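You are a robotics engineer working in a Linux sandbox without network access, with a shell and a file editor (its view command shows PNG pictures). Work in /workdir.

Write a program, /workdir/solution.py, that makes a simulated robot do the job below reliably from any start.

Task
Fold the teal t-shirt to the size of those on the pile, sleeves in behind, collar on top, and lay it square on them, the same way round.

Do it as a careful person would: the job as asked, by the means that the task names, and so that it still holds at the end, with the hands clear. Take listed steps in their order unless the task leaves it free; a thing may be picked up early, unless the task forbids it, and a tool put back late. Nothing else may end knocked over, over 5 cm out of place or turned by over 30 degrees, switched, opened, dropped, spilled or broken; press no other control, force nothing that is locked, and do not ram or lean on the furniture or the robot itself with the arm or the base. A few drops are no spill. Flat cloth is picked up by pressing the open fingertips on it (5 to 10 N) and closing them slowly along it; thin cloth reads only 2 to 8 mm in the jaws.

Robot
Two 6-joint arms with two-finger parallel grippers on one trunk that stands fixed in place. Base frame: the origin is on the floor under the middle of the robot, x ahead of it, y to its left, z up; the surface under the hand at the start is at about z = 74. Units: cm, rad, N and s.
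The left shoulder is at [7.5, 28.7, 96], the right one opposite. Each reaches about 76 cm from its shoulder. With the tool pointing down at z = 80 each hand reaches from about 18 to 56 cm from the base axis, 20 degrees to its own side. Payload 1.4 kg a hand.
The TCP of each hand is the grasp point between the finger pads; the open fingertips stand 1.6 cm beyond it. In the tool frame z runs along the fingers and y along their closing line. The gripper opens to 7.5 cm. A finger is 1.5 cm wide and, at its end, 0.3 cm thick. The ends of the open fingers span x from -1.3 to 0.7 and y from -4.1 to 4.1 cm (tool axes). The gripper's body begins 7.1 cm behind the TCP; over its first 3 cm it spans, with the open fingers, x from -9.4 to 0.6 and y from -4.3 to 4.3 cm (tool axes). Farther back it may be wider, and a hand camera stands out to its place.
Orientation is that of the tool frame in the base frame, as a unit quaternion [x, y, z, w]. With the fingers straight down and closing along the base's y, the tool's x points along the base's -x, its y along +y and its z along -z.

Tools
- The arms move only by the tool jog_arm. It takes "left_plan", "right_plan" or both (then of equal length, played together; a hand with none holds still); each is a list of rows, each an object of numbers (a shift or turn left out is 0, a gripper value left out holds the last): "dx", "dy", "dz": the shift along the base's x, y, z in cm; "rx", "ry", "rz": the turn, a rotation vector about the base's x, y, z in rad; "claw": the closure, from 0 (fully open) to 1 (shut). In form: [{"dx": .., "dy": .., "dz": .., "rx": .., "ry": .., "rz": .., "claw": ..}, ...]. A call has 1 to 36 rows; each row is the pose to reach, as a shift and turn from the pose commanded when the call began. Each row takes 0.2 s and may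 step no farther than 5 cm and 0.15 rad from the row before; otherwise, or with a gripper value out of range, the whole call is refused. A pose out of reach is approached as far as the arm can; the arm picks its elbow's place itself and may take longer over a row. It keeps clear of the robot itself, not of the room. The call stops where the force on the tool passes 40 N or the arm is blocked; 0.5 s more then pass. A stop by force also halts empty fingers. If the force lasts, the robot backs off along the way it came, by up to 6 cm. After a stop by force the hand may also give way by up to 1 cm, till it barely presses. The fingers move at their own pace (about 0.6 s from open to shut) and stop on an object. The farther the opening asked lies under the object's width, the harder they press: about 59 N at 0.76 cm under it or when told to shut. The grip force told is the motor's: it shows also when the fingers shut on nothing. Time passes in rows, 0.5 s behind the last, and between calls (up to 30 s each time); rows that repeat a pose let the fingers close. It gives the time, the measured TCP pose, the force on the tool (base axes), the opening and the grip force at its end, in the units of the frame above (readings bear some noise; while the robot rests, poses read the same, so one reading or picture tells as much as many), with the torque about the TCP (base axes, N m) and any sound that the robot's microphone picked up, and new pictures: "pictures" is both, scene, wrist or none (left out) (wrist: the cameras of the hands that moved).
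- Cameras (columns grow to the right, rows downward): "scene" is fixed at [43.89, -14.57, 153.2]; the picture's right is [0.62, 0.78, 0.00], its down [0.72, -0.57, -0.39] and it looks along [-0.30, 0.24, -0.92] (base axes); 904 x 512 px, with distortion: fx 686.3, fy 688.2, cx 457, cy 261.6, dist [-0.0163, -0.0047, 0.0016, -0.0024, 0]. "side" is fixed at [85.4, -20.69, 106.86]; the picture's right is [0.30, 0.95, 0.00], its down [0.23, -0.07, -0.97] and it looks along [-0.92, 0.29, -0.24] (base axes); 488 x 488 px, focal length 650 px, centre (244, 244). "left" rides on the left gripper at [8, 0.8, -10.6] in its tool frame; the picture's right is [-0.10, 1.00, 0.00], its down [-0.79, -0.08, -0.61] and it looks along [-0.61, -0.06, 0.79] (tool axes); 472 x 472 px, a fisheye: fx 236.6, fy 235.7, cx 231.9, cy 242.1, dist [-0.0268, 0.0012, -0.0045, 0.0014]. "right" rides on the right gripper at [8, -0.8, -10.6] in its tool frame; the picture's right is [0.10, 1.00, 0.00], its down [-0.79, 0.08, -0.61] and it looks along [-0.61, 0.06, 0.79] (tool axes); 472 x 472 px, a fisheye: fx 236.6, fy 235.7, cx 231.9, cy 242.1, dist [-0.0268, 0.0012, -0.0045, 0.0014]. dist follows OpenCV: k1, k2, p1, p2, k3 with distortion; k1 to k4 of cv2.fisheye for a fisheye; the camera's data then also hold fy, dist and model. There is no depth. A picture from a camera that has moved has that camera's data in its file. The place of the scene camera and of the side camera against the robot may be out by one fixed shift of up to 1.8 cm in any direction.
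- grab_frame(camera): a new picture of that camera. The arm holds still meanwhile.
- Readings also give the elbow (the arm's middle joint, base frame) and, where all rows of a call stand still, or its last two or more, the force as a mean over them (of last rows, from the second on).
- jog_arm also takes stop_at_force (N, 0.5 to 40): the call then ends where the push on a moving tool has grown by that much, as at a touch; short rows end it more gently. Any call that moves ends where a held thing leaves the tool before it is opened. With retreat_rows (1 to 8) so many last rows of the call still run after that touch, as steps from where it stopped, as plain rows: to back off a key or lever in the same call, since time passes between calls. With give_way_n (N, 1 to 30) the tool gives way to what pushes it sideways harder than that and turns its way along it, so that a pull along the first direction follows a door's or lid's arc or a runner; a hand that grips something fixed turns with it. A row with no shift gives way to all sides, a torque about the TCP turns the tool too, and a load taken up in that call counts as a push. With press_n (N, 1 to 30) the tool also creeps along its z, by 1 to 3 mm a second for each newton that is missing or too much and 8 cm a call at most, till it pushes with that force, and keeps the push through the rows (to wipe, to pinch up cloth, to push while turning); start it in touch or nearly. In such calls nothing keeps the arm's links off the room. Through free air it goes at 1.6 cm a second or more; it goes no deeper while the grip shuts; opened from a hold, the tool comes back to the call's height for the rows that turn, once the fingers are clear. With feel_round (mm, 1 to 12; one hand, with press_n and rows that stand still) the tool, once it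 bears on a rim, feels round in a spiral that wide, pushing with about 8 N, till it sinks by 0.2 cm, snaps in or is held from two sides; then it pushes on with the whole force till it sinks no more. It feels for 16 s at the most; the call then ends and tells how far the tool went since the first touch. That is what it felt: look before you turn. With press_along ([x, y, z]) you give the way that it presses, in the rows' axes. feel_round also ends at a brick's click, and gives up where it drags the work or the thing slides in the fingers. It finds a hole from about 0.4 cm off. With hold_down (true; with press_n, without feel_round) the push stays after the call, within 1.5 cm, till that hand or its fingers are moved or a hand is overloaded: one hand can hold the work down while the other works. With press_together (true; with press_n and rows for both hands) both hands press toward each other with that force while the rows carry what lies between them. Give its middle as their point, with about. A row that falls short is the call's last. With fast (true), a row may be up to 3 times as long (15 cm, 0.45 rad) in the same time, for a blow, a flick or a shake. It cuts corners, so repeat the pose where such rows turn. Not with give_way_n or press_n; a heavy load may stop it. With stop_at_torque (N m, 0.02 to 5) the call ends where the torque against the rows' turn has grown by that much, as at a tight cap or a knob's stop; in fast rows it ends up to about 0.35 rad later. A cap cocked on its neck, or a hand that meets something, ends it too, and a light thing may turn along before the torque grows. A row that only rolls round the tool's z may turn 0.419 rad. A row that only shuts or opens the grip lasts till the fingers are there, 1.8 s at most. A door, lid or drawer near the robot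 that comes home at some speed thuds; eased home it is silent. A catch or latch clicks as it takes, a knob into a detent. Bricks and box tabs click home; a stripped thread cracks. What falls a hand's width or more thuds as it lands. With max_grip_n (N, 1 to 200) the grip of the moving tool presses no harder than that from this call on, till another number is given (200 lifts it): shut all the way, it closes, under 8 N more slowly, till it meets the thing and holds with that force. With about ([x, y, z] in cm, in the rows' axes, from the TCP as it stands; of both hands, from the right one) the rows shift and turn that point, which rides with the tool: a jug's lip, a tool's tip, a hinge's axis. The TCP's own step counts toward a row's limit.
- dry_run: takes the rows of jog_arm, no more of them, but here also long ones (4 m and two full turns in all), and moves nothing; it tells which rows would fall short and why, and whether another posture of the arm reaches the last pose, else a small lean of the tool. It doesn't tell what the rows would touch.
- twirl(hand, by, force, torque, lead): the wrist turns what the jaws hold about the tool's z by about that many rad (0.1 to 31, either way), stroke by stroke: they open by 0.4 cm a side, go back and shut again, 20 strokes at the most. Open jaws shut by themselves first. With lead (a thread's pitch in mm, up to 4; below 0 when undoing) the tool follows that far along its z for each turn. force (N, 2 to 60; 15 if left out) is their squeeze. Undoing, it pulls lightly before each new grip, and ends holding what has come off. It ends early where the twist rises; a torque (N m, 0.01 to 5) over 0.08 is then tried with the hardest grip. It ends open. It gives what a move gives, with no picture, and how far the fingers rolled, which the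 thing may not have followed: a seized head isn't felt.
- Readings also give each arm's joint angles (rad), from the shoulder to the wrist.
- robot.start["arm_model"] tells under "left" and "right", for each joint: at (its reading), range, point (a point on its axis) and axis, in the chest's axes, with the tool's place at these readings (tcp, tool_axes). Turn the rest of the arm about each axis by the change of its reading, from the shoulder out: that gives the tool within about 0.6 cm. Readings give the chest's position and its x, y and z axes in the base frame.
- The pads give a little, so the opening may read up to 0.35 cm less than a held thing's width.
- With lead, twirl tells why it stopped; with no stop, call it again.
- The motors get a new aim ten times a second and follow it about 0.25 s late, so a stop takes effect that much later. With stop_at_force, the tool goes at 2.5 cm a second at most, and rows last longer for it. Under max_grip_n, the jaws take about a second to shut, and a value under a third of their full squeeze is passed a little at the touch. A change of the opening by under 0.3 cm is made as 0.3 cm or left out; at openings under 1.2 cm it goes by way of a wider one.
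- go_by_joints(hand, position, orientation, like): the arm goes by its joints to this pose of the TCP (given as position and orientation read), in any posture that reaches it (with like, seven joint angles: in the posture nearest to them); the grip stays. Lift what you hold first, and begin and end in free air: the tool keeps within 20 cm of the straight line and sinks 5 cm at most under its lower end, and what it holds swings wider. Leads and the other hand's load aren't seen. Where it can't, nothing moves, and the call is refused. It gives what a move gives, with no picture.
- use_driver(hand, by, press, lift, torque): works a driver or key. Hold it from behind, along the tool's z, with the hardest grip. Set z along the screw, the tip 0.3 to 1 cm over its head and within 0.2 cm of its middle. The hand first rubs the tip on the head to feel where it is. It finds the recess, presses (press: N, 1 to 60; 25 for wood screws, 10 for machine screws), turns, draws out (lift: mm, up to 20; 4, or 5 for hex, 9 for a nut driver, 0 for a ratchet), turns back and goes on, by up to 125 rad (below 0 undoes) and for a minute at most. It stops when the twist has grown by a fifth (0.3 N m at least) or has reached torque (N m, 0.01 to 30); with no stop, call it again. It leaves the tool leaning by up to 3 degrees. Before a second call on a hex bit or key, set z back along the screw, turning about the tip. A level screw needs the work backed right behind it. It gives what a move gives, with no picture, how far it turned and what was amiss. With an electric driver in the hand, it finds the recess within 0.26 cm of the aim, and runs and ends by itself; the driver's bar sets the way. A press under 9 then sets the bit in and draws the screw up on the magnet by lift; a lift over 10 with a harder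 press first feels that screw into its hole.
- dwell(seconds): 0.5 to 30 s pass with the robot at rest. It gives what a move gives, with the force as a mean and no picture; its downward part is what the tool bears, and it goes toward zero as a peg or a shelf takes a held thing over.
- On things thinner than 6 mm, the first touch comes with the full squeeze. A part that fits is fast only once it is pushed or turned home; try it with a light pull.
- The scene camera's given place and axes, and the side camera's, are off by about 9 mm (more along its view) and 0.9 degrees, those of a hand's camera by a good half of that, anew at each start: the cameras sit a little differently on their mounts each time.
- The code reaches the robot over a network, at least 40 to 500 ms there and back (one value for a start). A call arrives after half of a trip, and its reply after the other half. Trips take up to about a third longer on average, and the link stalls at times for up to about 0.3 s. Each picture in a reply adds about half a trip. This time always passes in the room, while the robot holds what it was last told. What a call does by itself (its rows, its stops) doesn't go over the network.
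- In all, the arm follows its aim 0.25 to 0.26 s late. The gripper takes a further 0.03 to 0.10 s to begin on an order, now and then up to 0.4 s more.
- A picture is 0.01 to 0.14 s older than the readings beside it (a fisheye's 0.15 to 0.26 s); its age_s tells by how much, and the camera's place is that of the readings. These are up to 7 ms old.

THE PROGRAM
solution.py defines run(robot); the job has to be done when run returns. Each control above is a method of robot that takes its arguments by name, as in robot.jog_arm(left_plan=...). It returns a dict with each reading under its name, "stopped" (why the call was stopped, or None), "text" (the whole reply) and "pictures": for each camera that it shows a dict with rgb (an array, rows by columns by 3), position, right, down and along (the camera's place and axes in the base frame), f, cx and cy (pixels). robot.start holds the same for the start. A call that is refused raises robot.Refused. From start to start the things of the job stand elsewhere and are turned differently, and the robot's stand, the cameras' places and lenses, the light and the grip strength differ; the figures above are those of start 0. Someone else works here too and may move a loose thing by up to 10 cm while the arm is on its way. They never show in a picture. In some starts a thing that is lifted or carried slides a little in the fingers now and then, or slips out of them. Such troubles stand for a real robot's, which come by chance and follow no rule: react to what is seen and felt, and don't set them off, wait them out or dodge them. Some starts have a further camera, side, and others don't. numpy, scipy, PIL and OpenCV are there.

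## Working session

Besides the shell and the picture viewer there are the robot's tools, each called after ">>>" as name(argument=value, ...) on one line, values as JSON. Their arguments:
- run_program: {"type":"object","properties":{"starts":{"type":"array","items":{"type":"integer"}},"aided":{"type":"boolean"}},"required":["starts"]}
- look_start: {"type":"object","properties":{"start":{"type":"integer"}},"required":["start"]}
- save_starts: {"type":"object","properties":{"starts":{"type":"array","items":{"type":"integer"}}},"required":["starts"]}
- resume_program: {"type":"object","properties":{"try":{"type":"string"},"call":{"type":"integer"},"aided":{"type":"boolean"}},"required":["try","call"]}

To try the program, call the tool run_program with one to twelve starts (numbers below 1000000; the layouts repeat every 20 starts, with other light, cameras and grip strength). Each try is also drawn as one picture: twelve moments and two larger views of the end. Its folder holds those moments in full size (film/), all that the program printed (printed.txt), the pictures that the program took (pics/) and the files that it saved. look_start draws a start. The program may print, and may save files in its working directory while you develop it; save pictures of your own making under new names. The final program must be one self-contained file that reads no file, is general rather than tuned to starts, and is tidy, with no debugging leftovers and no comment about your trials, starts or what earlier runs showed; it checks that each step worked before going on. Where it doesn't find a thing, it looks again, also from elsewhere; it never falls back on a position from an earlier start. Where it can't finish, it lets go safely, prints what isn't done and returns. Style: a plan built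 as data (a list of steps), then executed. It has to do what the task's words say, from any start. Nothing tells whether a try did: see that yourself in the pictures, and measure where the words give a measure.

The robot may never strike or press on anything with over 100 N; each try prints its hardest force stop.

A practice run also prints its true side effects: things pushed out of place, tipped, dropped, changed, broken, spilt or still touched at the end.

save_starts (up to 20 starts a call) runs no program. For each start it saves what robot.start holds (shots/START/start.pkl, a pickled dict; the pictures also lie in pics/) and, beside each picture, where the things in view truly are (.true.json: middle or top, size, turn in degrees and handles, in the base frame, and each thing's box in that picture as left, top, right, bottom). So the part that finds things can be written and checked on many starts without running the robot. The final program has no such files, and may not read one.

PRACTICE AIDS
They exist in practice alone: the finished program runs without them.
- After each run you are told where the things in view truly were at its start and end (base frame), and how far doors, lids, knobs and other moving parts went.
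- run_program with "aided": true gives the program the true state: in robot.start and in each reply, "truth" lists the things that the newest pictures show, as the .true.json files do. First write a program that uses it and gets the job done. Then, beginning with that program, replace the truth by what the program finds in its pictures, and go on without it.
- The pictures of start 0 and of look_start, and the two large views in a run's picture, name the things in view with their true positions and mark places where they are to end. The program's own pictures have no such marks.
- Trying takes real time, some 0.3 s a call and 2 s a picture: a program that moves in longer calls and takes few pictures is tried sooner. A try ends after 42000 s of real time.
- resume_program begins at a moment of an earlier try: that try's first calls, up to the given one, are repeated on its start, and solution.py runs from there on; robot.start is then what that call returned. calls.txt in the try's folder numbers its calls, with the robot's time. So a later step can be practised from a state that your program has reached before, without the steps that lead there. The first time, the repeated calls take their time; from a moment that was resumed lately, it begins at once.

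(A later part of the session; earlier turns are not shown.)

```bash
cd /workdir; cat src/d_shape.py src/e_job.py; cat dev/variants.py dev/harness.py
```

```text
# ------------------------------------------------------------------ shapes

COLLAR = [0, 1.5, 3, 4.85, 6, 7.5], [1.35, 1.25, 0.9, 0, 0.65, 1.15]    # its outline: out from the middle, back


class Frame(NamedTuple):
    """Flat coordinates on a garment: s runs along the angle, t to the right of it."""
    origin: np.ndarray
    angle: float

    def axes(self):
        return np.array([toward(self.angle), toward(self.angle - 90)])

    def point(self, s, t):
        return self.origin + np.array([s, t]) @ self.axes()

    def local(self, points):
        return (points - self.origin) @ self.axes().T


class Outline:
    """A patch on the map."""

    def __init__(self, contour, seen):
        self.mask = cv2.drawContours(np.zeros(seen.shape, np.uint8), [contour], 0, 1, -1) > 0
        self.points = MAP_ORIGIN + contour[:, 0] / MAP_SCALE
        self.area = self.mask.sum() / MAP_SCALE ** 2
        self.centre = MAP_XY[self.mask].mean(0)
        cut_off = cv2.dilate(np.uint8(~seen), np.ones((5, 5)), borderValue=1)[contour[:, 0, 1], contour[:, 0, 0]] > 0
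        self.hidden = cut_off.mean()
        self.edge = self.points[~cut_off]

    @classmethod
    def all_of(cls, mask, seen):
        """The patches of the mask, the largest first."""
        mask = cv2.morphologyEx(np.uint8(mask & seen), cv2.MORPH_OPEN, np.ones((3, 3)))
        contours = cv2.findContours(mask, cv2.RETR_EXTERNAL, cv2.CHAIN_APPROX_NONE)[0]
        return [cls(contour, seen) for contour in sorted(contours, key=cv2.contourArea, reverse=True)
                if cv2.contourArea(contour) > 20 * MAP_SCALE ** 2]

    def hull_sides(self):
        """The straight sides of the convex hull, as pairs of ends, anticlockwise."""
        hull = cv2.approxPolyDP(cv2.convexHull(np.float32(self.points)), 0.45, True)[:, 0].astype(float)
        return list(zip(hull, np.roll(hull, -1, 0)))

    def box(self, angle):
        """The rectangle of the outline, turned about by the angle: its middle as a frame, its length and width."""
        best = None
        for trial in angle + np.arange(-44, 45, 1.0):
            local = Frame(self.centre, trial).local(self.points)
            low, high = np.percentile(local, [4, 96], axis=0)
            misfit = np.minimum(np.abs(np.c_[local - low, local - high]).min(1), 1.5).mean()
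            if best is None or misfit < best[0]:
                best = misfit, Frame(Frame(self.centre, trial).point(*(low + high) / 2), trial), *(high - low)
        return best[1:]


def corner(local, s, t):
    """The point that lies farthest in the direction (s, t)."""
    return local[np.argmax(local @ [s, t])]


def fit_line(points, angle):
    """A frame along the line through most of the points, pointing about along the angle."""
    dx, dy, x, y = cv2.fitLine(np.float32(points), cv2.DIST_HUBER, 0.2, 0.01, 0.01)[:, 0]
    return Frame(np.array([x, y], float), angle + (bearing([dx, dy]) - angle + 90) % 180 - 90)


def collar_frame(outline, guess):
    """The guessed frame, shifted so that it starts between the collar's two points."""
    local = guess.local(outline.points)
    local = local[local[:, 0] < local[np.abs(local[:, 1]) < 6, 0].min() + 5]
    fits = []
    for t in np.arange(-4, 4.1, 0.25):
        near = local[np.abs(local[:, 1] - t) < COLLAR[0][-1]]
        gaps = near[:, 0] - np.interp(np.abs(near[:, 1] - t), *COLLAR)
        fits.append((np.minimum(np.abs(gaps - np.median(gaps)), 0.8).mean() + 0.01 * abs(t), np.median(gaps), t))
    return Frame(guess.point(*min(fits)[1:]), guess.angle)


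def free_depth(colours, seen, shirt):
    """From which x to which x the table is clear in front of the robot."""
    colours = cv2.blur(colours, (3, 3)).astype(float) + 4
    tint, light = np.log(colours[..., 0] / colours[..., 2]), colours[..., 1]
    near = cv2.dilate(np.uint8(shirt.mask), np.ones((9, 9))) > 0
    ring = (cv2.dilate(np.uint8(shirt.mask), np.ones((33, 33))) > 0) & ~near & seen
    bare = (np.abs(tint - np.median(tint[ring]) - 0.1) < 0.42) & (light > 0.3 * np.median(light[ring]))
    band = seen & (np.abs(MAP_XY[..., 1]) < 17)
    taken = ((~bare & ~near & band).sum(0) > 0.3 * band.sum(0)) | (band.sum(0) < 40)
    xs = MAP_XY[0, :, 0]
    return (xs[taken & (xs < shirt.centre[0])].max(initial=xs[0]),
            xs[taken & (xs > shirt.centre[0])].min(initial=xs[-1]))


def find_shirt(colours, seen):
    patches = Outline.all_of(tealness(colours) > 1, seen)
    return patches[0] if patches and patches[0].area > 150 else None


def find_pile(colours, seen):
    """The yellow patch that is a rectangle and bears a print."""
    for patch in Outline.all_of(yellowness(colours) > 1, seen):
        if 250 < patch.area < 500 and patch.area > 0.85 * np.prod(cv2.minAreaRect(np.float32(patch.points))[1]):
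            if print_on(patch, colours) is not None:
                return patch
    return None


def print_on(patch, colours):
    """The middle of the orange print on a yellow patch, or None."""
    redness = (colours[..., 0] + 1.0) / (colours[..., 1] + 1.0)
    spots = Outline.all_of(patch.mask & (redness > 1.13 * np.median(redness[patch.mask])), patch.mask)
    return spots[0].centre if spots else None


def slip_of(view, outline, spot, height):
    """By how much a hand above the spot is truly off from where it is taken to be, against the outline.

    Also gives the share of the edges near the spot that do not agree with the outline.
    """
    colours, seen = view.from_above(height)
    edge = np.concatenate([patch.edge for patch in Outline.all_of(tealness(colours) > 1, seen)] + [np.zeros((0, 2))])
    edge = edge[np.linalg.norm(edge - spot[:2], axis=1) < 16][::2]
    if len(edge) < 15:
        return np.zeros(3), 1.0
    known, rays = cKDTree(outline.points), (edge - view.place[:2]) / (view.place[2] - spot[2])
    weights = np.exp(-(np.linalg.norm(edge - spot[:2], axis=1) / 12) ** 2)

    def gaps(slip):
        return known.query(edge + slip[:2] + rays * slip[2])[0]

    trials = [np.array([x, y, 0.0]) for x in range(-5, 6) for y in range(-5, 6)]
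    guess = min(trials, key=lambda slip: np.minimum(gaps(slip), 1.5) @ weights + 0.2 * np.linalg.norm(slip))
    slip = least_squares(lambda slip: np.r_[weights * gaps(slip), slip * [0.15, 0.15, 0.5]], guess + 0.05,
                         loss="soft_l1", f_scale=0.25, diff_step=None, x_scale=1.0).x
    return slip, float((gaps(slip) > 1.0) @ weights / weights.sum())

# ------------------------------------------------------------------ the job

UP = np.array([0, 0, 1.0])
PILE_TOP = TABLE + 4.2
PRESS = 7.0                 # N on the fingertips while they pinch
DESCENT = [(2.5, 0), (1.5, 0), (0.8, 0), (0.3, 0), (-0.2, 0), (-0.2, 0.33), (-0.2, 0.67), (-0.2, 1)]
LEFT_PARKED = Goal(np.array([33.0, 36, 93]), pointing(-30, 5), OPEN)
SHIRT_VIEWS = [Goal(np.array([30.0, -3, 101]), pointing(5, 22), OPEN),
               Goal(np.array([36.0, -7, 99]), pointing(22, 22), OPEN),
               Goal(np.array([36.0, -14, 99]), pointing(0, 22), OPEN)]
FOLDED_VIEWS = [Goal(np.array([32.0, -1, 99]), pointing(5, 13), OPEN),
                Goal(np.array([28.0, -8, 101]), pointing(0, 10), OPEN)] + SHIRT_VIEWS
PILE_VIEWS = [Goal(np.array([34.0, -37, 99]), pointing(0, 15), OPEN),
              Goal(np.array([38.0, -30, 100]), pointing(-10, 22), OPEN),
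              Goal(np.array([30.0, -44, 100]), pointing(0, 14), OPEN),
              Goal(np.array([30.0, -22, 100]), pointing(0, 14), OPEN)]


class Moved(Trouble):
    """The thing is no longer where it was seen."""


def above(frame):
    """A station from which to look down on a folded shirt."""
    return Goal(at(np.clip(frame.origin - [5, 0], [28, -46], [40, -10]), 100), pointing(0, 14), OPEN)


def glide(start, end, part):
    """A frame on the arc from one frame to the other."""
    turn, chord = end.angle - start.angle, end.origin - start.origin
    way = np.linalg.norm(chord) * toward(bearing(chord) + (part - 1) * turn / 2)
    return Frame(start.origin + part * way, start.angle + part * turn)


def arch(start, end, rise, count=8):
    """Goals from one place over to the other, as high as the cloth in the hand allows."""
    return [between(start, end, part).moved(UP * rise * (1 - abs(2 * part - 1) ** V["arch"]))
            for part in np.arange(1, count + 1) / count]


def crossed(arm, tip, yaw, turned=0.0):
    """A goal for a hand that holds one of two corners side by side: the hands lean past each other.

    The more the corners have turned from lying along x to lying along y, the less that is needed.
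    """
    out = (tip - arm.points[0])[:2]
    if arm.name == "left":
        return arm.leaning(tip, yaw, np.interp(np.linalg.norm(out), [30, 58], [30, 48 - 10 * turned]), 70, min(bearing(out), -65))
    return arm.leaning(tip, yaw, 28 * (1 - turned), 60, 78 + turned * (bearing(out) - 78))


def brush(goal, way):
    """Goals that open the fingers and brush the held end over, along the way."""
    return [goal.moved(at(far * way, high), opening=V["open"])
            for far, high in ((0.5, 0), (1.2, 0), (2.0, 0.2), (V["brush"], 0.8), (2.5, 9))]


class Job:
    def __init__(self, robot):
        self.hands = Hands(robot)
        for name in HANDS:
            if name in robot.start["pictures"]:
                self.hands[name].view(robot.start["pictures"][name])
        self.shirt = self.pile = self.size = self.room = self.seen = None

    # -------------------------------------------------------------- looking

    def survey(self, find, height, stations):
        """Look from one station after another till the whole thing is in sight."""
        colours, seen = np.zeros(MAP_XY.shape[:2] + (3,), np.uint8), np.zeros(MAP_XY.shape[:2], bool)
        for station in stations:
            self.hands.move({"left": [LEFT_PARKED], "right": [station]}, step=4.5, wait=1)
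            new, sight = self.hands.view("right").from_above(height)
            colours, seen = np.where(seen[..., None], colours, new), seen | sight
            found = find(colours, seen)
            if found and found.hidden < 0.01:
                break
        if not found or found.hidden > 0.1:
            raise Trouble("it is not in sight")
        self.seen = colours, seen
        return found

    def look_at_shirt(self, height, stations=SHIRT_VIEWS):
        self.shirt = self.survey(find_shirt, height, stations)

    def look_at_pile(self, guess=None):
        """The pile's frame runs from its middle toward the collar."""
        guess = guess or self.pile
        outline = self.survey(find_pile, PILE_TOP - 1.2, [above(guess)] * bool(guess) + PILE_VIEWS if guess else PILE_VIEWS)
        box, *size = outline.box(bearing(outline.centre - print_on(outline, self.seen[0])))
        self.pile = Frame(box.point(0.6, -0.15), box.angle - 1.3)
        self.size = np.array(size) + [1.2, 0.8]
        note("pile", pile=self.pile, size=self.size)

    # -------------------------------------------------------------- handling cloth

    def pinch(self, grips, height):
        """Pinch the cloth at these goals, after a look from close by. Gives how far each hand was off."""
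        self.hands.move({name: [goal.moved(6 * UP)] for name, goal in grips.items()}, step=4.5, wait=1)
        slips = {}
        for name, goal in grips.items():
            slips[name], doubt = slip_of(self.hands.view(name), self.shirt, goal.tip, height)
            note("slip", name=name, slip=slips[name], doubt=doubt, goal=goal)
            if doubt > 0.55:
                raise Moved("the shirt has moved")
        grips = {name: goal.moved(-slips[name] * [1, 1, 0]) for name, goal in grips.items()}
        self.hands.move({name: [goal.moved(z * UP, push=part * PRESS) for z, part in DESCENT]
                         for name, goal in grips.items()}, step=2.0)
        for _ in range(4):
            sunk = {name: self.hands[name].goal.tip[2] - self.hands[name].truly(self.hands[name].joints)[0][2]
                    for name in grips}
            note("sunk", sunk=sunk)
            if max(sunk.values()) < 0.2:
                break
            self.hands.move({name: [self.hands[name].goal.moved(-UP * (depth + 0.2) * (depth >= 0.2))]
                             for name, depth in sunk.items()})
        self.hands.move({name: [self.hands[name].goal._replace(opening=0.0)] for name in grips}, wait=1)
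        widths = {name: self.hands[name].opening for name in grips}
        note("held", widths=widths)
        if min(widths.values()) < 0.07:
            raise Trouble("the fingers shut on nothing")
        return {name: self.hands[name].goal._replace(push=0.0) for name in grips}

    def let_go(self, ways):
        self.hands.move({name: brush(self.hands[name].goal, way) for name, way in ways.items()}, step=3.0)

    def first_possible(self, plan, choices, pinching=True):
        """The paths of the first choice that the arms can follow. Each begins with the goal of a pinch."""
        for choice in choices:
            try:
                paths = plan(*choice)
            except OutOfReach as trouble:
                note("unreachable", choice=choice, why=str(trouble))
                continue
            if self.hands.can_do({name: [path[0].moved(6 * UP), path[0]._replace(push=PRESS)] + path[1:] if pinching else path
                                  for name, path in paths.items()}):
                note("chosen", choice=choice)
                return paths
        raise OutOfReach("the arms would be in each other's way")

    # -------------------------------------------------------------- the steps

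    def find_things(self):
        self.look_at_pile()
        self.look_at_shirt(TABLE + 1)
        self.room = free_depth(*self.seen, self.shirt)
        self.hands.view("left")

    def lay_out(self):
        """Lift the shirt by its near shoulder and hem corner; lay it flat, with the near side folded in."""
        first, second = max(self.shirt.hull_sides(), key=lambda side: np.linalg.norm(side[1] - side[0]))
        on_fold = np.abs(Frame(first, bearing(second - first)).local(self.shirt.points)[:, 1]) < 0.8
        fold = fit_line(self.shirt.points[on_fold], 90)
        local = fold.local(self.shirt.points)
        hem = fold.point(*corner(local[local[:, 0] > local[:, 0].max() - 8], 1, 1) - [2.3, 0.6])
        shoulder = fold.point(local[:, 0].min() + 1.3, 2.3)
        held = self.pinch({"left": self.hands["left"].upright(at(hem, TABLE + 0.2), fold.angle - 185, 4.5),
                           "right": self.hands["right"].upright(at(shoulder, TABLE + 0.2), fold.angle + 2, 5.0)},
                          TABLE + 1)

        near = float(np.clip(min(V["near"], self.room[1] - 33.5), max(24.5, self.room[0] + 2.5), 32))
        pile_side = max(self.pile.point(s * self.size[0] / 2, -self.size[1] / 2)[1] for s in (-1, 1))
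        right = float(np.clip(pile_side + 5, V["y"], -11))
        note("place", near=near, right=right, room=self.room)

        def path(name, y, yaw, points):
            return [held[name].moved(7 * UP)] + [Goal(np.array([near + x, y, TABLE + z]), pointing(yaw, lean, 0), 0.0)
< truncated lines 305-358 >
...er(local[local[:, 0] < 8], -0.6, side) + [V["spot"][0], -side * V["spot"][1]]
                 for name, side in zip(HANDS, (-1, 1))}
        hem = np.median(local[(local[:, 0] > local[:, 0].max() - 4) & (np.abs(local[:, 1]) < 7), 0])
        first = np.mean([s for s, _ in spots.values()])
        drag = np.clip(frame.point(hem, 0)[1] - V["hem_y"], 8, 22)
        land = hem - drag + V["over"] - first
        outward = np.clip(V["middle_x"] - frame.point(hem - drag, 0)[0], 0, 3)
        span = 19.0
        note("half", frame=frame, spots=spots, hem=hem, drag=drag, land=land)
        stages = [(first - 0.5, 5, 1, 0), (first - drag + V["excess"], V["dz"], 1, 0), (land - span - 5, 17, 0.3, 0)]
        stages += [(land - span * (1 - part), z, -part, twist) for part, z, twist in V["path"]]

        def plan(*hands):
            paths = {}
            for name, side, grip, last in zip(HANDS, (-1, 1), hands, V['last']):
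                arm, (s, t), turn = self.hands[name], spots[name], frame.angle - 90
                path = [arm.upright(at(frame.point(s, t), TABLE + 0.3), grip[0] + turn, V["wide"], grip[1])]
                for along, z, mirror, twist in stages:
                    aside = outward * (z != 5)
                    tip = at(frame.point(along + mirror * (s - first), t + aside + side * V["taut"] * twist), TABLE + z)
                    path.append(crossed(arm, tip, turn + grip[0] + twist * (last - grip[0])))
                paths[name] = path + [path[-1].moved(at(far * toward(frame.angle - side * V["splay"]), high), opening=V["ropen"])
                                      for far, high in V["release"]]
            return paths
        paths = self.first_possible(plan, V["hgrips"])
        held = self.pinch({name: path[0] for name, path in paths.items()}, TABLE + 0.8)
        paths = {name: [goal.moved((held[name].tip - path[0].tip) * [1, 1, 0]) for goal in path] for name, path in paths.items()}
        n = len(stages) + 1
        for a, b in ((1, 3), (3, 5), (5, n), (n, 99)):
            self.hands.move({name: path[a:b] for name, path in paths.items()}, step=3)
        self.look_at_shirt(TABLE + 1.5, FOLDED_VIEWS)

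    def unhandiness(self, middle):
        """By how many cm a pile with this middle lies too far, too near or too close to the shirt to lay it there."""
        length, width = self.size
        corners = np.array([middle.point(s * length / 2, t * width / 2) for s in (-1, 1) for t in (-1, 1)])
        base = self.hands["left"].points[0, :2]
        hang, land = middle.point(length / 2 + V["beyond"], 2 - width / 2), middle.point(-length / 2, 2 - width / 2)
        gap = (-middle.local(self.shirt.points[::4])[:, 1]).min() - width / 2
        return (max(np.linalg.norm(hang - base) - V["reach"], 0) + 0.5 * max(np.linalg.norm(land - base) - 59, 0)
                + 0.7 * max(max(26, self.room[0] + 1) - corners[:, 0].min(), 0) + 2 * max(2 - gap, 0))

    def bring_pile_near(self):
        """The left hand cannot reach across to most places of the pile: slide the pile toward it."""
        self.look_at_pile()
        self.home = self.pile
        for _ in range(3):
            ends = [(far + 0.2 * abs(turn) + 0.1 * abs(drift),
                     Frame(self.pile.origin + far * toward(self.pile.angle + turn / 2 + 90 + drift), self.pile.angle + turn))
                    for far in range(2, 28) for drift in range(-20, 21, 5) for turn in range(-40, 61, 4)
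                    if abs(9.5 * np.tan(np.radians(drift)) + 90 * np.radians(turn) / far) < 9]
            end = min(ends, key=lambda end: end[0] + 8 * self.unhandiness(end[1]))[1]
            note("handy", now=self.pile, bad=self.unhandiness(self.pile), end=end, then=self.unhandiness(end))
            if self.unhandiness(self.pile) < self.unhandiness(end) + 1.2:
                break
            self.slide_pile(end)
            self.look_at_pile(end)

    def slide_pile(self, end):
        """Push the pile by the lowest shirt's side, with both fingers of the right hand, till its middle is there."""
        arm, start, turn = self.hands["right"], self.pile, end.angle - self.pile.angle
        along, across = Frame(start.origin, start.angle + turn / 2).local(end.origin)
        side, half = -np.sign(across), self.size[1] / 2
        s = np.clip(side * (half * along / across + 90 * np.radians(turn) / abs(across)), -6.2, 6.2)

        def plan(flip, lean):
            def goal(part, gap, z):
                frame = glide(start, end, part)
                tip, out = at(frame.point(s, side * (half + 0.6 + gap)), TABLE + z), frame.angle - 90 * side
                if lean:
                    return arm.reachable(Goal(tip, pointing(out + flip, lean, out + 180), OPEN))
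                tool = arm.leaning(tip, out + flip).tool
                opening = 2 / max(abs(tool[2, 1]), 2 / OPEN)
                return Goal(tip + UP * abs(tool[2, 1]) * opening / 2, tool, opening)
            return {"right": [goal(0, 3, 10), goal(0, 3, 1)] + [goal(part, 0, 1) for part in np.linspace(0, 1, 5)]
                    + [goal(1, 2.5, 1.2), goal(1, 3, 11)]}
        path = self.first_possible(plan, [(0, 25), (0, 15), (180, 35), (0, 6), (0, 0), (180, 0)], False)["right"]
        self.hands.move({"right": path[:2]}, step=4)
        self.hands.move({"right": path[2:]}, step=V["pstep"])

    def put_pile_back(self):
        for _ in range(2):
            start = self.pile
            note("back", now=start, home=self.home)
            if abs(start.local(self.home.origin)[1]) < 2:
                break
            before = self.shirt.box(start.angle)[0]
            self.slide_pile(self.home)
            self.pile = self.home
            self.look_at_packet()
            after = self.shirt.box(self.home.angle)[0]
            self.pile = Frame(after.point(*before.local(start.origin)), start.angle + after.angle - before.angle)

    def carry_over(self):
        """Pinch all layers at both shoulders, lift the folded shirt and draw it onto the pile."""
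        box, length, width = self.shirt.box(90)
        local = box.local(self.shirt.points)
        shoulders = [corner(local, 1, side) for side in (-1, 1)]
        spots = {}
        for name, side, shoulder, (down, inward) in zip(HANDS, (-1, 1), shoulders, V["cspots"]):
            s = shoulder[0] - down
            edge = np.median(local[(np.abs(local[:, 0] - s + 1) < 1.5) & (side * local[:, 1] > 5), 1])
            spots[name] = np.array([s, edge - side * inward])
        s = np.mean([s for s, _ in spots.values()])
        hang = s + length / 2
        note("carry", box=box, length=length, width=width, shoulders=shoulders, spots=spots, pile=self.pile)
        start, place = Frame(box.point(s, 0), box.angle), Frame(self.pile.point(s + V["ahead"], 0), self.pile.angle)
        lifted, hung = start.point(-0.6 * hang, 0), place.point(V["touch"] - hang, 0)
        top = PILE_TOP + hang + 2.5
        stages = [(start.point(-0.5, 0), TABLE + 6, 0, 0), (start.point(-0.3 * hang, 0), TABLE + 0.75 * hang, 0, 0.3),
                  (lifted, TABLE + hang + 3, 0.1, 0.6)]
        stages += [(lifted + part * (hung - lifted), top, turn, 1) for part, turn in ((0.3, 0.45), (0.65, 0.85), (1, 1))]
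        stages += [(place.point(part * (V["touch"] - hang), 0), PILE_TOP + z, 1, held) for part, z, held in
                   [(1, hang - 0.5, 1), (0.65, 0.72 * hang, 1), (0.3, 0.4 * hang, 0.6), (0.08, V["cz"] + 2, 0.2), (0, V["cz"], 0)]]

        def plan(*hands):
            paths = {}
            for name, side, (yaw, lean), twist in zip(HANDS, (-1, 1), hands, V["twists"]):
                arm, (ds, t) = self.hands[name], spots[name] - [s, 0]
                path = [arm.upright(at(start.point(ds, t), TABLE + 0.6), start.angle + yaw, V["cwide"], lean)]
                for centre, z, turn, held in stages:
                    frame = Frame(centre, start.angle + turn * (place.angle - start.angle))
                    tip = at(frame.point(ds * (1 - held), t + side * V["ctaut"] * turn * (1 - held)), z + ds * held)
                    path.append(crossed(arm, tip, frame.angle + yaw + held * twist, turn ** 2))
                paths[name] = path + [path[-1].moved(at(place.axes().T @ [ahead, side * out], high), opening=V["cropen"])
                                      for ahead, out, high in V["crelease"]]
            return paths
        paths = self.first_possible(plan, V["grips"])
        self.pinch({name: path[0] for name, path in paths.items()}, TABLE + 1.5)
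        n = len(stages) + 1
        for a, b in ((1, 4), (4, 7), (7, n), (n, 99)):
            self.hands.move({name: path[a:b] for name, path in paths.items()}, step=3)
        self.look_at_packet()

    def look_at_packet(self):
        self.look_at_shirt(PILE_TOP + 0.8, [above(self.pile)] + PILE_VIEWS)


def run(robot):
    job = Job(robot)
    for step in ["find_things", "lay_out", "fold_far_side"] + V["steps"]:
        getattr(job, step)()

LOW = [(0.15, 17.0, 0), (0.5, 11.0, 0.3), (0.85, 5.0, 0.8), (1, 2.8, 1)]
BRUSH = ((0.5, 0), (1.2, 0), (2.0, 0.2), (3.5, 0.8), (2.5, 9))
RISE = ((0.7, 0), (1.5, 0.3), (2.3, 1.0), (3.0, 2.5), (2.5, 9))
def L(*pairs): return [((g, 15), last, lean) for g, last, lean in pairs]
def R(*pairs): return [((g, 0), last, lean) for g, last, lean in pairs]
PLAIN = ((0, 0, 0), (0, 0, 0), (0, 0, 1), (0, 0, 9))
OUT = ((0.3, 0.3, 0), (0.8, 0.8, 0), (1.5, 1.5, 0.7), (1.5, 1.5, 9))
V = dict(arch=1.5, open=3.5, brush=3.5, y=-14.5, hem=(-2.2, 5.8, 3.7), sh=(2, 1, 0.7), out=28, back=2, near=27.5,
         cuff=(1.0, -1.0), grab=1.5, loss=1.3, farlean=25, edges=(9.2, 9.3), fopen=4.5, fhem=(2.0, 0.6), fz=2.2,
         steps=["fold_in_half", "bring_pile_near", "carry_over"], reach=64, beyond=-2, pstep=2.0,
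         spot=(0.8, 1.0), wide=3.7, hem_y=9, over=2.5, excess=6.0, dz=15, path=LOW, taut=0.3, splay=0, ropen=3.0, release=BRUSH,
         hgrips=[((-70, 22), (72, 16)), ((-80, 28), (80, 20))], last=(-70, 72), middle_x=37, outward=3,
         cspots=((3, 1.8), (3, 1.8)), cwide=5.5, grips=[((-90, 10), (0, 0)), ((-90, 20), (10, 0))], twists=(0, 0), ahead=0, touch=2, cz=2.0, ctaut=0.3,
         cropen=5.5, crelease=PLAIN, film=('fold_in_half', 'carry_over'))
def G(l, r): return [((l - 90, a), (r - 90, b)) for a, b in ((28, 24), (32, 28))] + [((-165, 32), (-10, 28))]
H0, H1, H2, H3 = {}, dict(last=(-55, 35), release=RISE), dict(spot=(1.5, 1.0), wide=4.0, last=(-55, 45)), dict(spot=(0.4, 0.6), wide=3.5, taut=0.6, over=2.0)
def C(down, inward): return dict(cspots=((down, inward), (down, inward)))
VARIANTS = [dict(H0, grips=G(-70, 75), **C(3.5, 2.2)),
            dict(H1, grips=G(-90, 90), **C(3.5, 2.2), crelease=OUT),
            dict(H2, grips=G(-55, 55), **C(3.0, 2.2), cz=1.2),
            dict(H3, grips=G(-70, 75), **C(4.5, 2.2), cz=1.2, crelease=OUT),
            dict(H1, grips=G(-70, 75), **C(3.0, 1.5), cwide=4.5, cropen=4.5),
            dict(H2, grips=G(-90, 90), **C(4.5, 1.5), cwide=4.5, cz=1.2),
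            dict(H3, grips=G(-55, 55), **C(3.5, 2.4), cwide=6.5, cropen=6.5, cz=1.2),
            dict(H0, grips=G(-90, 90), **C(3.0, 2.6), cwide=6.5, cropen=7, crelease=OUT),
            dict(H2, grips=G(-70, 75), **C(3.5, 2.2), twists=(25, -25), crelease=OUT, cropen=3.5),
            dict(H3, grips=G(-70, 75), **C(3.5, 2.2), twists=(0, 0), touch=0, cz=3.0),
            dict(H0, grips=G(-55, 55), **C(2.2, 2.0), over=1.5, cwide=6.0, crelease=OUT),
            dict(H1, grips=G(-70, 75), **C(6.0, 2.0), over=3.5, cz=1.2)]

# ---- development harness
import os, pickle, time, traceback, sys
LOG = []
def _short(v):
    if isinstance(v, np.ndarray): return np.round(v, 2).tolist()
    if isinstance(v, (float, np.floating)): return round(float(v), 2)
    if isinstance(v, Goal): return _short(v.tip)
    if isinstance(v, dict): return {k: _short(x) for k, x in v.items()}
    if isinstance(v, (tuple, list)): return [_short(x) for x in v]
    return v
def _plain(v):
    if isinstance(v, dict): return {k: _plain(x) for k, x in v.items()}
    if isinstance(v, (tuple, list)): return [_plain(x) for x in v]
    return v
def _stack():
    f, names = sys._getframe(), []
    while f:
        if f.f_code.co_filename == _stack.__code__.co_filename and f.f_code.co_name[0] not in '_<' and f.f_code.co_name not in ('run', 'note', 'call'): names.append(f.f_code.co_name)
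        f = f.f_back
    return '/'.join(names[::-1])
def note(tag, **data):
    LOG.append(dict(kind='note', tag=tag, where=_stack(), **_plain(data)))
    open('log.txt', 'a').write(f"  # {tag} {_short(data)}\n")
def spy(job):
    p = job.pile.point(0, -30)
    job.hands.move({"left": [job.hands["left"].upright(at(p, 88), job.pile.angle - 90, OPEN, 36)], "right": [Goal(np.array([30.0, -48, 100]), pointing(0, 14), OPEN)]}, step=4.5)
    job.hands.view("left")
def spy_old(job):
    if job.hands['left'].goal.tip[1] > 20:
        p = job.pile.point(11, 0)
        job.hands.move({'left': [Goal(np.array([min(p[0], 36), max(p[1] + 42, -4), 95]), pointing(-80, 20), OPEN)]}, step=4.5)
    job.hands.robot.grab_frame(camera='left')
class Recorder:
    def __init__(s, robot): s.r, s.start, s.Refused, s.t0, s.n, s.truth = robot, robot.start, robot.Refused, time.time(), 0, None
    def __getattr__(s, name):
        def call(**kw):
            where = _stack()
            if name == 'jog_arm' and any(w in where for w in V.get('film', ())) and 'survey' not in where and 'pinch' not in where: kw = dict(kw, pictures='both')
            rep = getattr(s.r, name)(**kw); s.n += 1; s.truth = rep.get('truth', s.truth)
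            LOG.append(dict(kind=name, n=s.n, where=where, args=kw, reply=rep))
            o = f"{s.n} {name} {where} t={rep.get('time_s')} real={time.time()-s.t0:.0f} stop={rep.get('stopped')}"
            if name == 'jog_arm':
                for h in HANDS:
                    if h + '_plan' in kw: o += f" | {h[0]} n={len(kw[h+'_plan'])} p={rep[h+'_position']} F={rep[h+'_wrist_force']} w={rep[h+'_grip_width']} g={rep[h+'_grasp_force']}"
            open('log.txt', 'a').write(o + '\n')
            return rep
        return call
_move, _view, _run = Hands.move, Arm.view, run
def _move2(self, paths, *a, **k):
    _move(self, paths, *a, **k)
    note('miss', **{h: self[h].truly(self[h].joints)[0] - self[h].goal.tip for h in paths})
def _view2(self, picture):
    v = _view(self, picture)
    LOG.append(dict(kind='view', where=_stack(), name=self.name, errors=self.errors.copy(), data={k: x for k, x in v.__dict__.items() if k not in ('edges', 'lengths')}))
    return v
Hands.move, Arm.view = _move2, _view2
def run(robot):
    number = int(os.getcwd().split('start')[-1].split('_')[0])
    V.update(VARIANTS[(number // 20) % len(VARIANTS)])
    note('variant', **V)
    try:
        _run(Recorder(robot))
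    except Exception:
        print(traceback.format_exc().splitlines()[-1][-150:]); open('log.txt', 'a').write(traceback.format_exc())
    finally:
        pickle.dump(LOG, open('log.pkl', 'wb'))
```

```bash
cd /workdir; sed -n 160,225p src/e_job.py
```

```text
        near = float(np.clip(min(V["near"], self.room[1] - 33.5), max(24.5, self.room[0] + 2.5), 32))
        pile_side = max(self.pile.point(s * self.size[0] / 2, -self.size[1] / 2)[1] for s in (-1, 1))
        right = float(np.clip(pile_side + 5, V["y"], -11))
        note("place", near=near, right=right, room=self.room)

        def path(name, y, yaw, points):
            return [held[name].moved(7 * UP)] + [Goal(np.array([near + x, y, TABLE + z]), pointing(yaw, lean, 0), 0.0)
                                                 for x, z, lean in points]
        a, h, land = V["hem"]
        left = path("left", right + 39.5, -90, [(20, 24, 25), (V["out"], 39.5, 50), (V["out"], 39.5, 50), (V["out"] - V["back"], 31, 40), (8, 16.5, 10),
                                                (a, h, 0), ((a + land) / 2 + 0.5, h - 1.5, 0), (land, 1.8, 0)])
        right = path("right", right, 90, [(20, 23, 25), (V["out"], 38.5, 50), (V["out"], 38.5, 50), (V["out"] - V["back"], 28, 40), (8, 11.5, 10),
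                                          (V["sh"][0], 3, 0), (V["sh"][0] * 0.3 + V["sh"][1] * 0.7, 2, 0), (V["sh"][1], 1.6, 0)])
        self.hands.move({"left": left[:4], "right": right[:4]}, step=4.5)
        self.hands.move({"left": left[4:], "right": right[4:]})
        self.let_go({"left": toward(0), "right": V["sh"][2] * toward(180)})
        self.look_at_shirt(TABLE + 0.5)

    def body_frame(self):
        """A frame from the middle of the collar toward the hem, and the outline in it."""
        local = Frame(self.shirt.centre, 90).local(self.shirt.points)
        s, t = corner(local[local[:, 0] > local[:, 0].max() - 12], 1, 1)
        side = (local[:, 0] > s - 19) & (local[:, 0] < s - 2) & (local[:, 1] > t - 5)
        far_side = fit_line(self.shirt.points[side], 90)
        frame = collar_frame(self.shirt, Frame(far_side.point(0, -17), far_side.angle))
        return frame, frame.local(self.shirt.points)

    def fold_far_side(self):
        """Fold the far side and its sleeve in."""
        frame, local = self.body_frame()
        hem = corner(local[local[:, 0] > local[:, 0].max() - 12], 1, 1)
        cuff = corner(local[local[:, 0] < 24], -0.2, 1)
        note("flat", frame=frame, hem=hem, cuff=cuff)
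        spots = {"left": hem - V["fhem"], "right": cuff + V["cuff"]}
        spots["right"][1] -= np.clip(frame.point(*spots["right"])[0] + 3.5 - self.room[1], 0, 6)
        held = self.pinch({
            "left": self.hands["left"].upright(at(frame.point(*spots["left"]), TABLE + 0.2), frame.angle - 180, V["fopen"]),
            "right": self.hands["right"].upright(at(frame.point(*spots["right"]), TABLE + 0.2), frame.angle - 18, V["fopen"])},
            TABLE + 0.5)
        paths = {}
        for name, yaw, edge in (("left", frame.angle - 180, V["edges"][0]), ("right", frame.angle, V["edges"][1])):
            s, t = spots[name]
            span = t - V["grab"] - edge
            end = Goal(at(frame.point(s, edge - span + V["loss"]), TABLE + V["fz"]), pointing(yaw, V["farlean"], frame.angle - 90), 0.0)
            paths[name] = arch(held[name], end, 0.8 * span)
        self.hands.move(paths, step=3.0)
        self.let_go({name: toward(frame.angle + 90) for name in HANDS})
        self.look_at_shirt(TABLE + 0.8, FOLDED_VIEWS)

    def strip_frame(self):
        """As body_frame, once both sides are folded in."""
        local = Frame(self.shirt.centre, 90).local(self.shirt.points)
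        middle = np.abs(local[:, 0]) < 16
        angle = np.mean([fit_line(self.shirt.points[middle & (side * local[:, 1] > 0)], 90).angle for side in (1, -1)])
        frame = collar_frame(self.shirt, Frame(self.shirt.centre, angle))
        return frame, frame.local(self.shirt.points)

    def fold_in_half(self):
        """Take both shoulders, draw the shirt to the middle of the table and fold the chest over onto the hem."""
        frame, local = self.strip_frame()
        spots = {name: corner(local[local[:, 0] < 8], -0.6, side) + [V["spot"][0], -side * V["spot"][1]]
                 for name, side in zip(HANDS, (-1, 1))}
        hem = np.median(local[(local[:, 0] > local[:, 0].max() - 4) & (np.abs(local[:, 1]) < 7), 0])
        first = np.mean([s for s, _ in spots.values()])
        drag = np.clip(frame.point(hem, 0)[1] - V["hem_y"], 8, 22)
```

```bash
cd /workdir; cat dev/maps.py dev/final.py dev/zs.py dev/zp.py; python3 dev/maps.py view/m.jpg 022 fold_in_half 4 20,52,-18,20,8,75.5; python3 dev/final.py view/f.jpg 022 4
```

```text
exec(open('dev/load.py').read())
# maps.py out run where cols [B,z] : last survey view of that step for each start
out,run,where,cols=sys.argv[1],sys.argv[2],sys.argv[3],int(sys.argv[4]); ims=[]
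a=list(map(float,(sys.argv[5] if len(sys.argv)>5 else '20,64,-26,29,7,74.6').split(','))); B=a[:5]
for d in sorted(glob.glob(f'runs/{run}_*'),key=lambda d:int(d.split('start')[-1])):
    if not os.path.exists(d+'/log.pkl'): continue
    L=load(d); I=[i for i,e in enumerate(L) if e['kind']=='view' and where in e['where'] and 'survey' in e['where'] and 'look_at_pile' not in e['where']]
    if not I: continue
    e=L[I[0]]; im=ortho(mkview(e),a[5],B); t=thing(L[I[0]-1]['reply'].get('truth'))
    if t:
        for p in t['own_corners']+[t['neck']]: dot(im,B,p,r=2)
    cv2.putText(im,d.split('start')[-1],(30,18),0,0.6,(255,0,0),2); ims.append(im)
sheet(ims,cols,out)
exec(open('dev/load.py').read())
# final.py out run cols where: first packet view of that step for each start, over the pile
out,run,cols=sys.argv[1],sys.argv[2],int(sys.argv[3]); ims=[]; which=int(sys.argv[4]) if len(sys.argv)>4 else 0
for d in sorted(glob.glob(f'runs/{run}_*'),key=lambda d:int(d.split('start')[-1])):
    if not os.path.exists(d+'/log.pkl'): continue
    L=load(d); I=[i for i,e in enumerate(L) if e['kind']=='view' and 'look_at_packet' in e['where']]
    if not I: continue
    i=I[which]; e=L[i]; trs=[x['reply'].get('truth') for x in L[:i] if 'reply' in x]; t=thing(trs[-1]); y=next(thing(tr,'yellow t') for tr in trs[::-1] if thing(tr,'yellow t'))
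    c=np.round(y['centre'][:2]); B=[c[0]-19,c[0]+19,c[1]-17,c[1]+17,9]
    im=ortho(mkview(e),79.2,B); F=Frame(np.array(y['centre'][:2]),y['yaw']+90)
    line(im,B,[F.point(a*11.45,b*9.45) for a,b in((1,1),(1,-1),(-1,-1),(-1,1))])
    txt=''
    if t:
        for p in t['own_corners']+[t['neck']]: dot(im,B,p,r=2)
        line(im,B,t['corners'],(0,0,255)); txt=f" top {t['top_z']}"
    cv2.putText(im,d.split('start')[-1]+txt,(30,18),0,0.6,(255,0,0),2); ims.append(im)
sheet(ims,cols,out)
exec(open('dev/load.py').read())
# zs.py H cams idx starts...: film frames of the last step
H=int(sys.argv[1]); cams=sys.argv[2].split(','); idx=[int(i) for i in sys.argv[3].split(',')]; ims=[]
for d in sys.argv[4:]:
    L=load(glob.glob('runs/'+d)[0]); E=[e for e in L if e['kind']=='jog_arm' and e['reply'].get('pictures') and 'spy' not in e['where']]
    for c in cams:
        for i in idx:
            if i>=len(E) or c not in E[i]['reply']['pictures']: ims.append(np.zeros((H,H,3),np.uint8)); continue
            p=E[i]['reply']['pictures'][c]; im=np.uint8((p['rgb'][...,::-1]/255.)**0.75*255)
            m=tealness(cv2.blur(p['rgb'],(5,5)))>1.5; r,q=np.nonzero(m); h=min(im.shape[:2]) if c=='scene' else 330
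            x=int(np.clip((np.mean(q) if len(q) else 0)-h/2,0,im.shape[1]-h)); y=int(np.clip((np.mean(r) if len(r) else 0)-h/2,0,im.shape[0]-h)); im=np.ascontiguousarray(im[y:y+h,x:x+h])
            im=cv2.resize(im,(H,H),interpolation=cv2.INTER_AREA); cv2.putText(im,f"{d[-4:]} {i} {c}",(3,14),0,0.5,(0,255,255),1); ims.append(im)
sheet(ims,len(idx),'view/s.jpg')
exec(open('dev/load.py').read())
# zp.py run step cols B: survey map before a step's pinch, with planned fingers (red) and those read after the descent (blue) and closing (yellow), slip added
run,step,cols=sys.argv[1],sys.argv[2],int(sys.argv[3]); a=list(map(float,sys.argv[4].split(','))); B=a[:5]; ims=[]
for d in sorted(glob.glob(f'runs/{run}_*'),key=lambda d:int(d.split('start')[-1])):
    if not os.path.exists(d+'/log.pkl'): continue
    L=load(d); I=[i for i,e in enumerate(L) if e.get('tag')=='slip' and step in e['where']]
    if not I: continue
    v=[e for e in L[:I[0]] if e['kind']=='view' and 'look_at_shirt' in e['where']][-1]; im=ortho(mkview(v),a[5],B)
    J=[e for e in L[I[0]:] if e['kind']=='jog_arm' and 'pinch' in e['where'] and step in e['where']]
    M=[e for e in L[I[0]:] if e.get('tag')=='miss' and 'pinch' in e['where'] and step in e['where']]; txt=d.split('start')[-1]
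    for i in I[:2]:
        e=L[i]; g=Goal(*e['goal']); n=e['name']
        for k in (-1,1): dot(im,B,g.tip+k*g.tool[:,1]*g.opening/2,(0,0,255))
        if len(M)>1:
            for k in (-1,1): dot(im,B,g.tip+M[-2][n]+k*g.tool[:,1]*g.opening/2,(255,0,0),2)
            dot(im,B,g.tip+M[-1][n],(0,255,255))
            txt+=f" | {n[0]} slip {e['slip']} d{e['doubt']:.2f} z {M[-2][n][2]:.1f} {M[-1][n][2]:.1f} w {J[-1]['reply'][n+'_grip_width']}"
    print(txt,len(J)); cv2.putText(im,d.split('start')[-1],(30,18),0,0.6,(255,0,0),2); ims.append(im)
sheet(ims,cols,'view/m.jpg')
```

View /workdir/view/m.jpg

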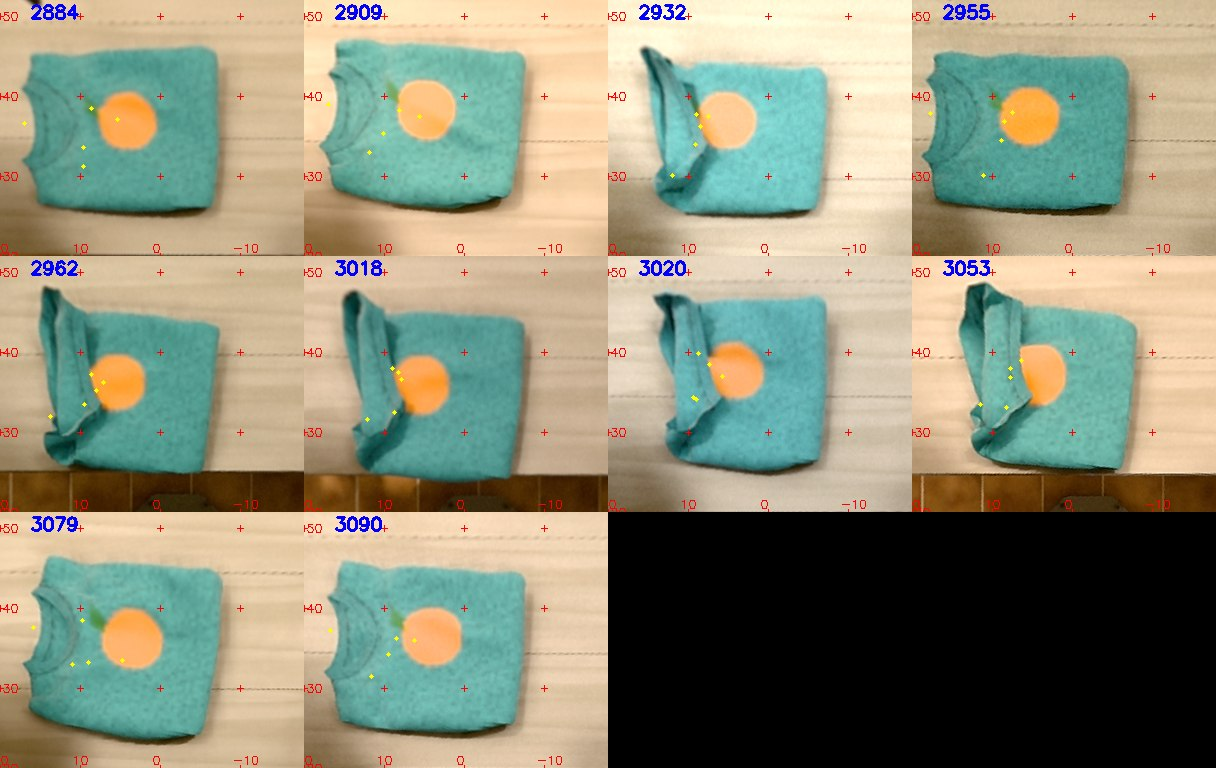

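View /workdir/view/f.jpg

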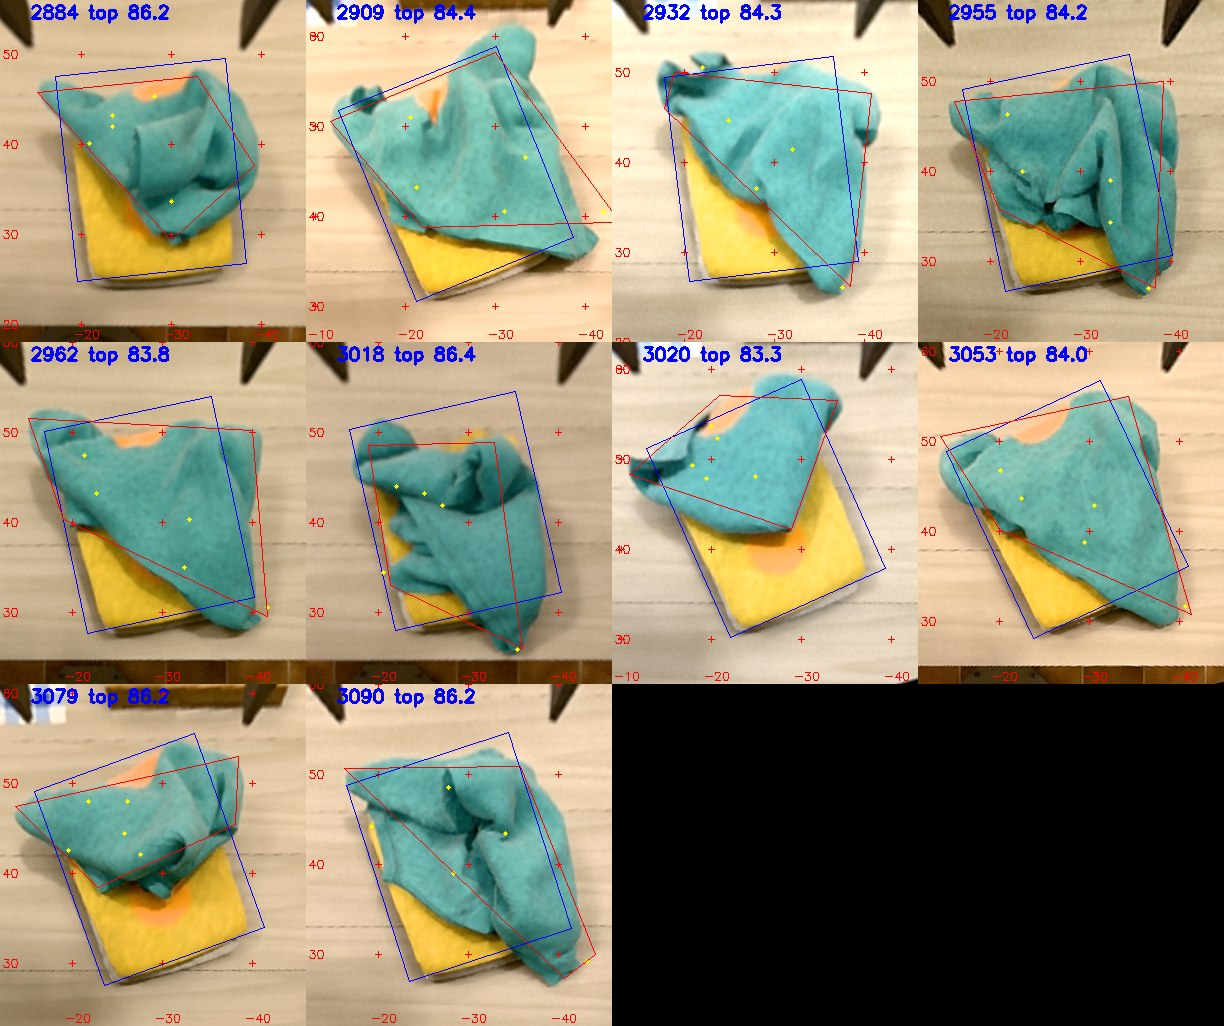

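```bash
ls -la /workdir/view/m.jpg /workdir/view/f.jpg
```

```text
-rw-r--r-- 1 agent agent 250470 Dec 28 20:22 /workdir/view/f.jpg
-rw-r--r-- 1 agent agent 135673 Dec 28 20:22 /workdir/view/m.jpg
```

```bash
cd /workdir; python3 dev/zp.py 022 carry_over 4 20,52,-18,20,8,75.5; python3 dev/zs.py 250 scene 4,5,6,7 022_start2884 022_start2909 022_start2955 022_start3079 022_start3090
```

```text
2884 | l slip [-0.   0.7  4.9] d0.23 z 0.0 0.1 w 0.67 | r slip [  4.9  15.1 -13.5] d0.00 z 0.3 0.4 w 0.74 2
2909 | l slip [0.6 0.7 3.4] d0.32 z 0.1 0.1 w 0.4 | r slip [  2.3  16.9 -10.8] d0.00 z 0.3 0.3 w 0.68 2
2932 | l slip [0.4 2.4 3.6] d0.25 z 0.6 0.5 w 0.49 | r slip [  5.9  13.7 -11.9] d0.00 z 0.4 0.4 w 0.76 2
2955 | l slip [-0.3  0.3  4.6] d0.34 z 0.1 0.2 w 0.59 | r slip [  5.7  17.1 -12.6] d0.00 z 0.5 0.5 w 0.87 2
2962 | l slip [0.8 3.  5.7] d0.19 z 0.4 0.3 w 0.5 | r slip [  7.4  14.2 -13. ] d0.00 z 0.2 0.2 w 0.65 2
3018 | l slip [ 0.2 -0.6 -0. ] d0.25 z 0.2 0.2 w 0.82 | r slip [ 12.   12.1 -14. ] d0.00 z 0.5 0.4 w 0.65 2
3020 | l slip [1.4 2.9 4.4] d0.34 z 0.5 0.5 w 0.53 | r slip [  2.6  14.7 -12.5] d0.00 z 0.1 0.2 w 1.03 2
3053 | l slip [-0.3  1.7  4.1] d0.25 z 0.3 0.3 w 0.7 | r slip [  7.5  13.3 -12.6] d0.00 z 0.2 0.3 w 0.67 2
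3079 | l slip [-0.4  1.   4.2] d0.15 z -0.0 -0.0 w 0.73 | r slip [  6.6  15.1 -13.9] d0.00 z 0.2 0.2 w 0.78 2
3090 | l slip [-1.4  0.2  3.8] d0.23 z 0.0 0.0 w 0.53 | r slip [ 10.3  12.9 -13.4] d0.00 z 0.3 0.3 w 0.49 2
```

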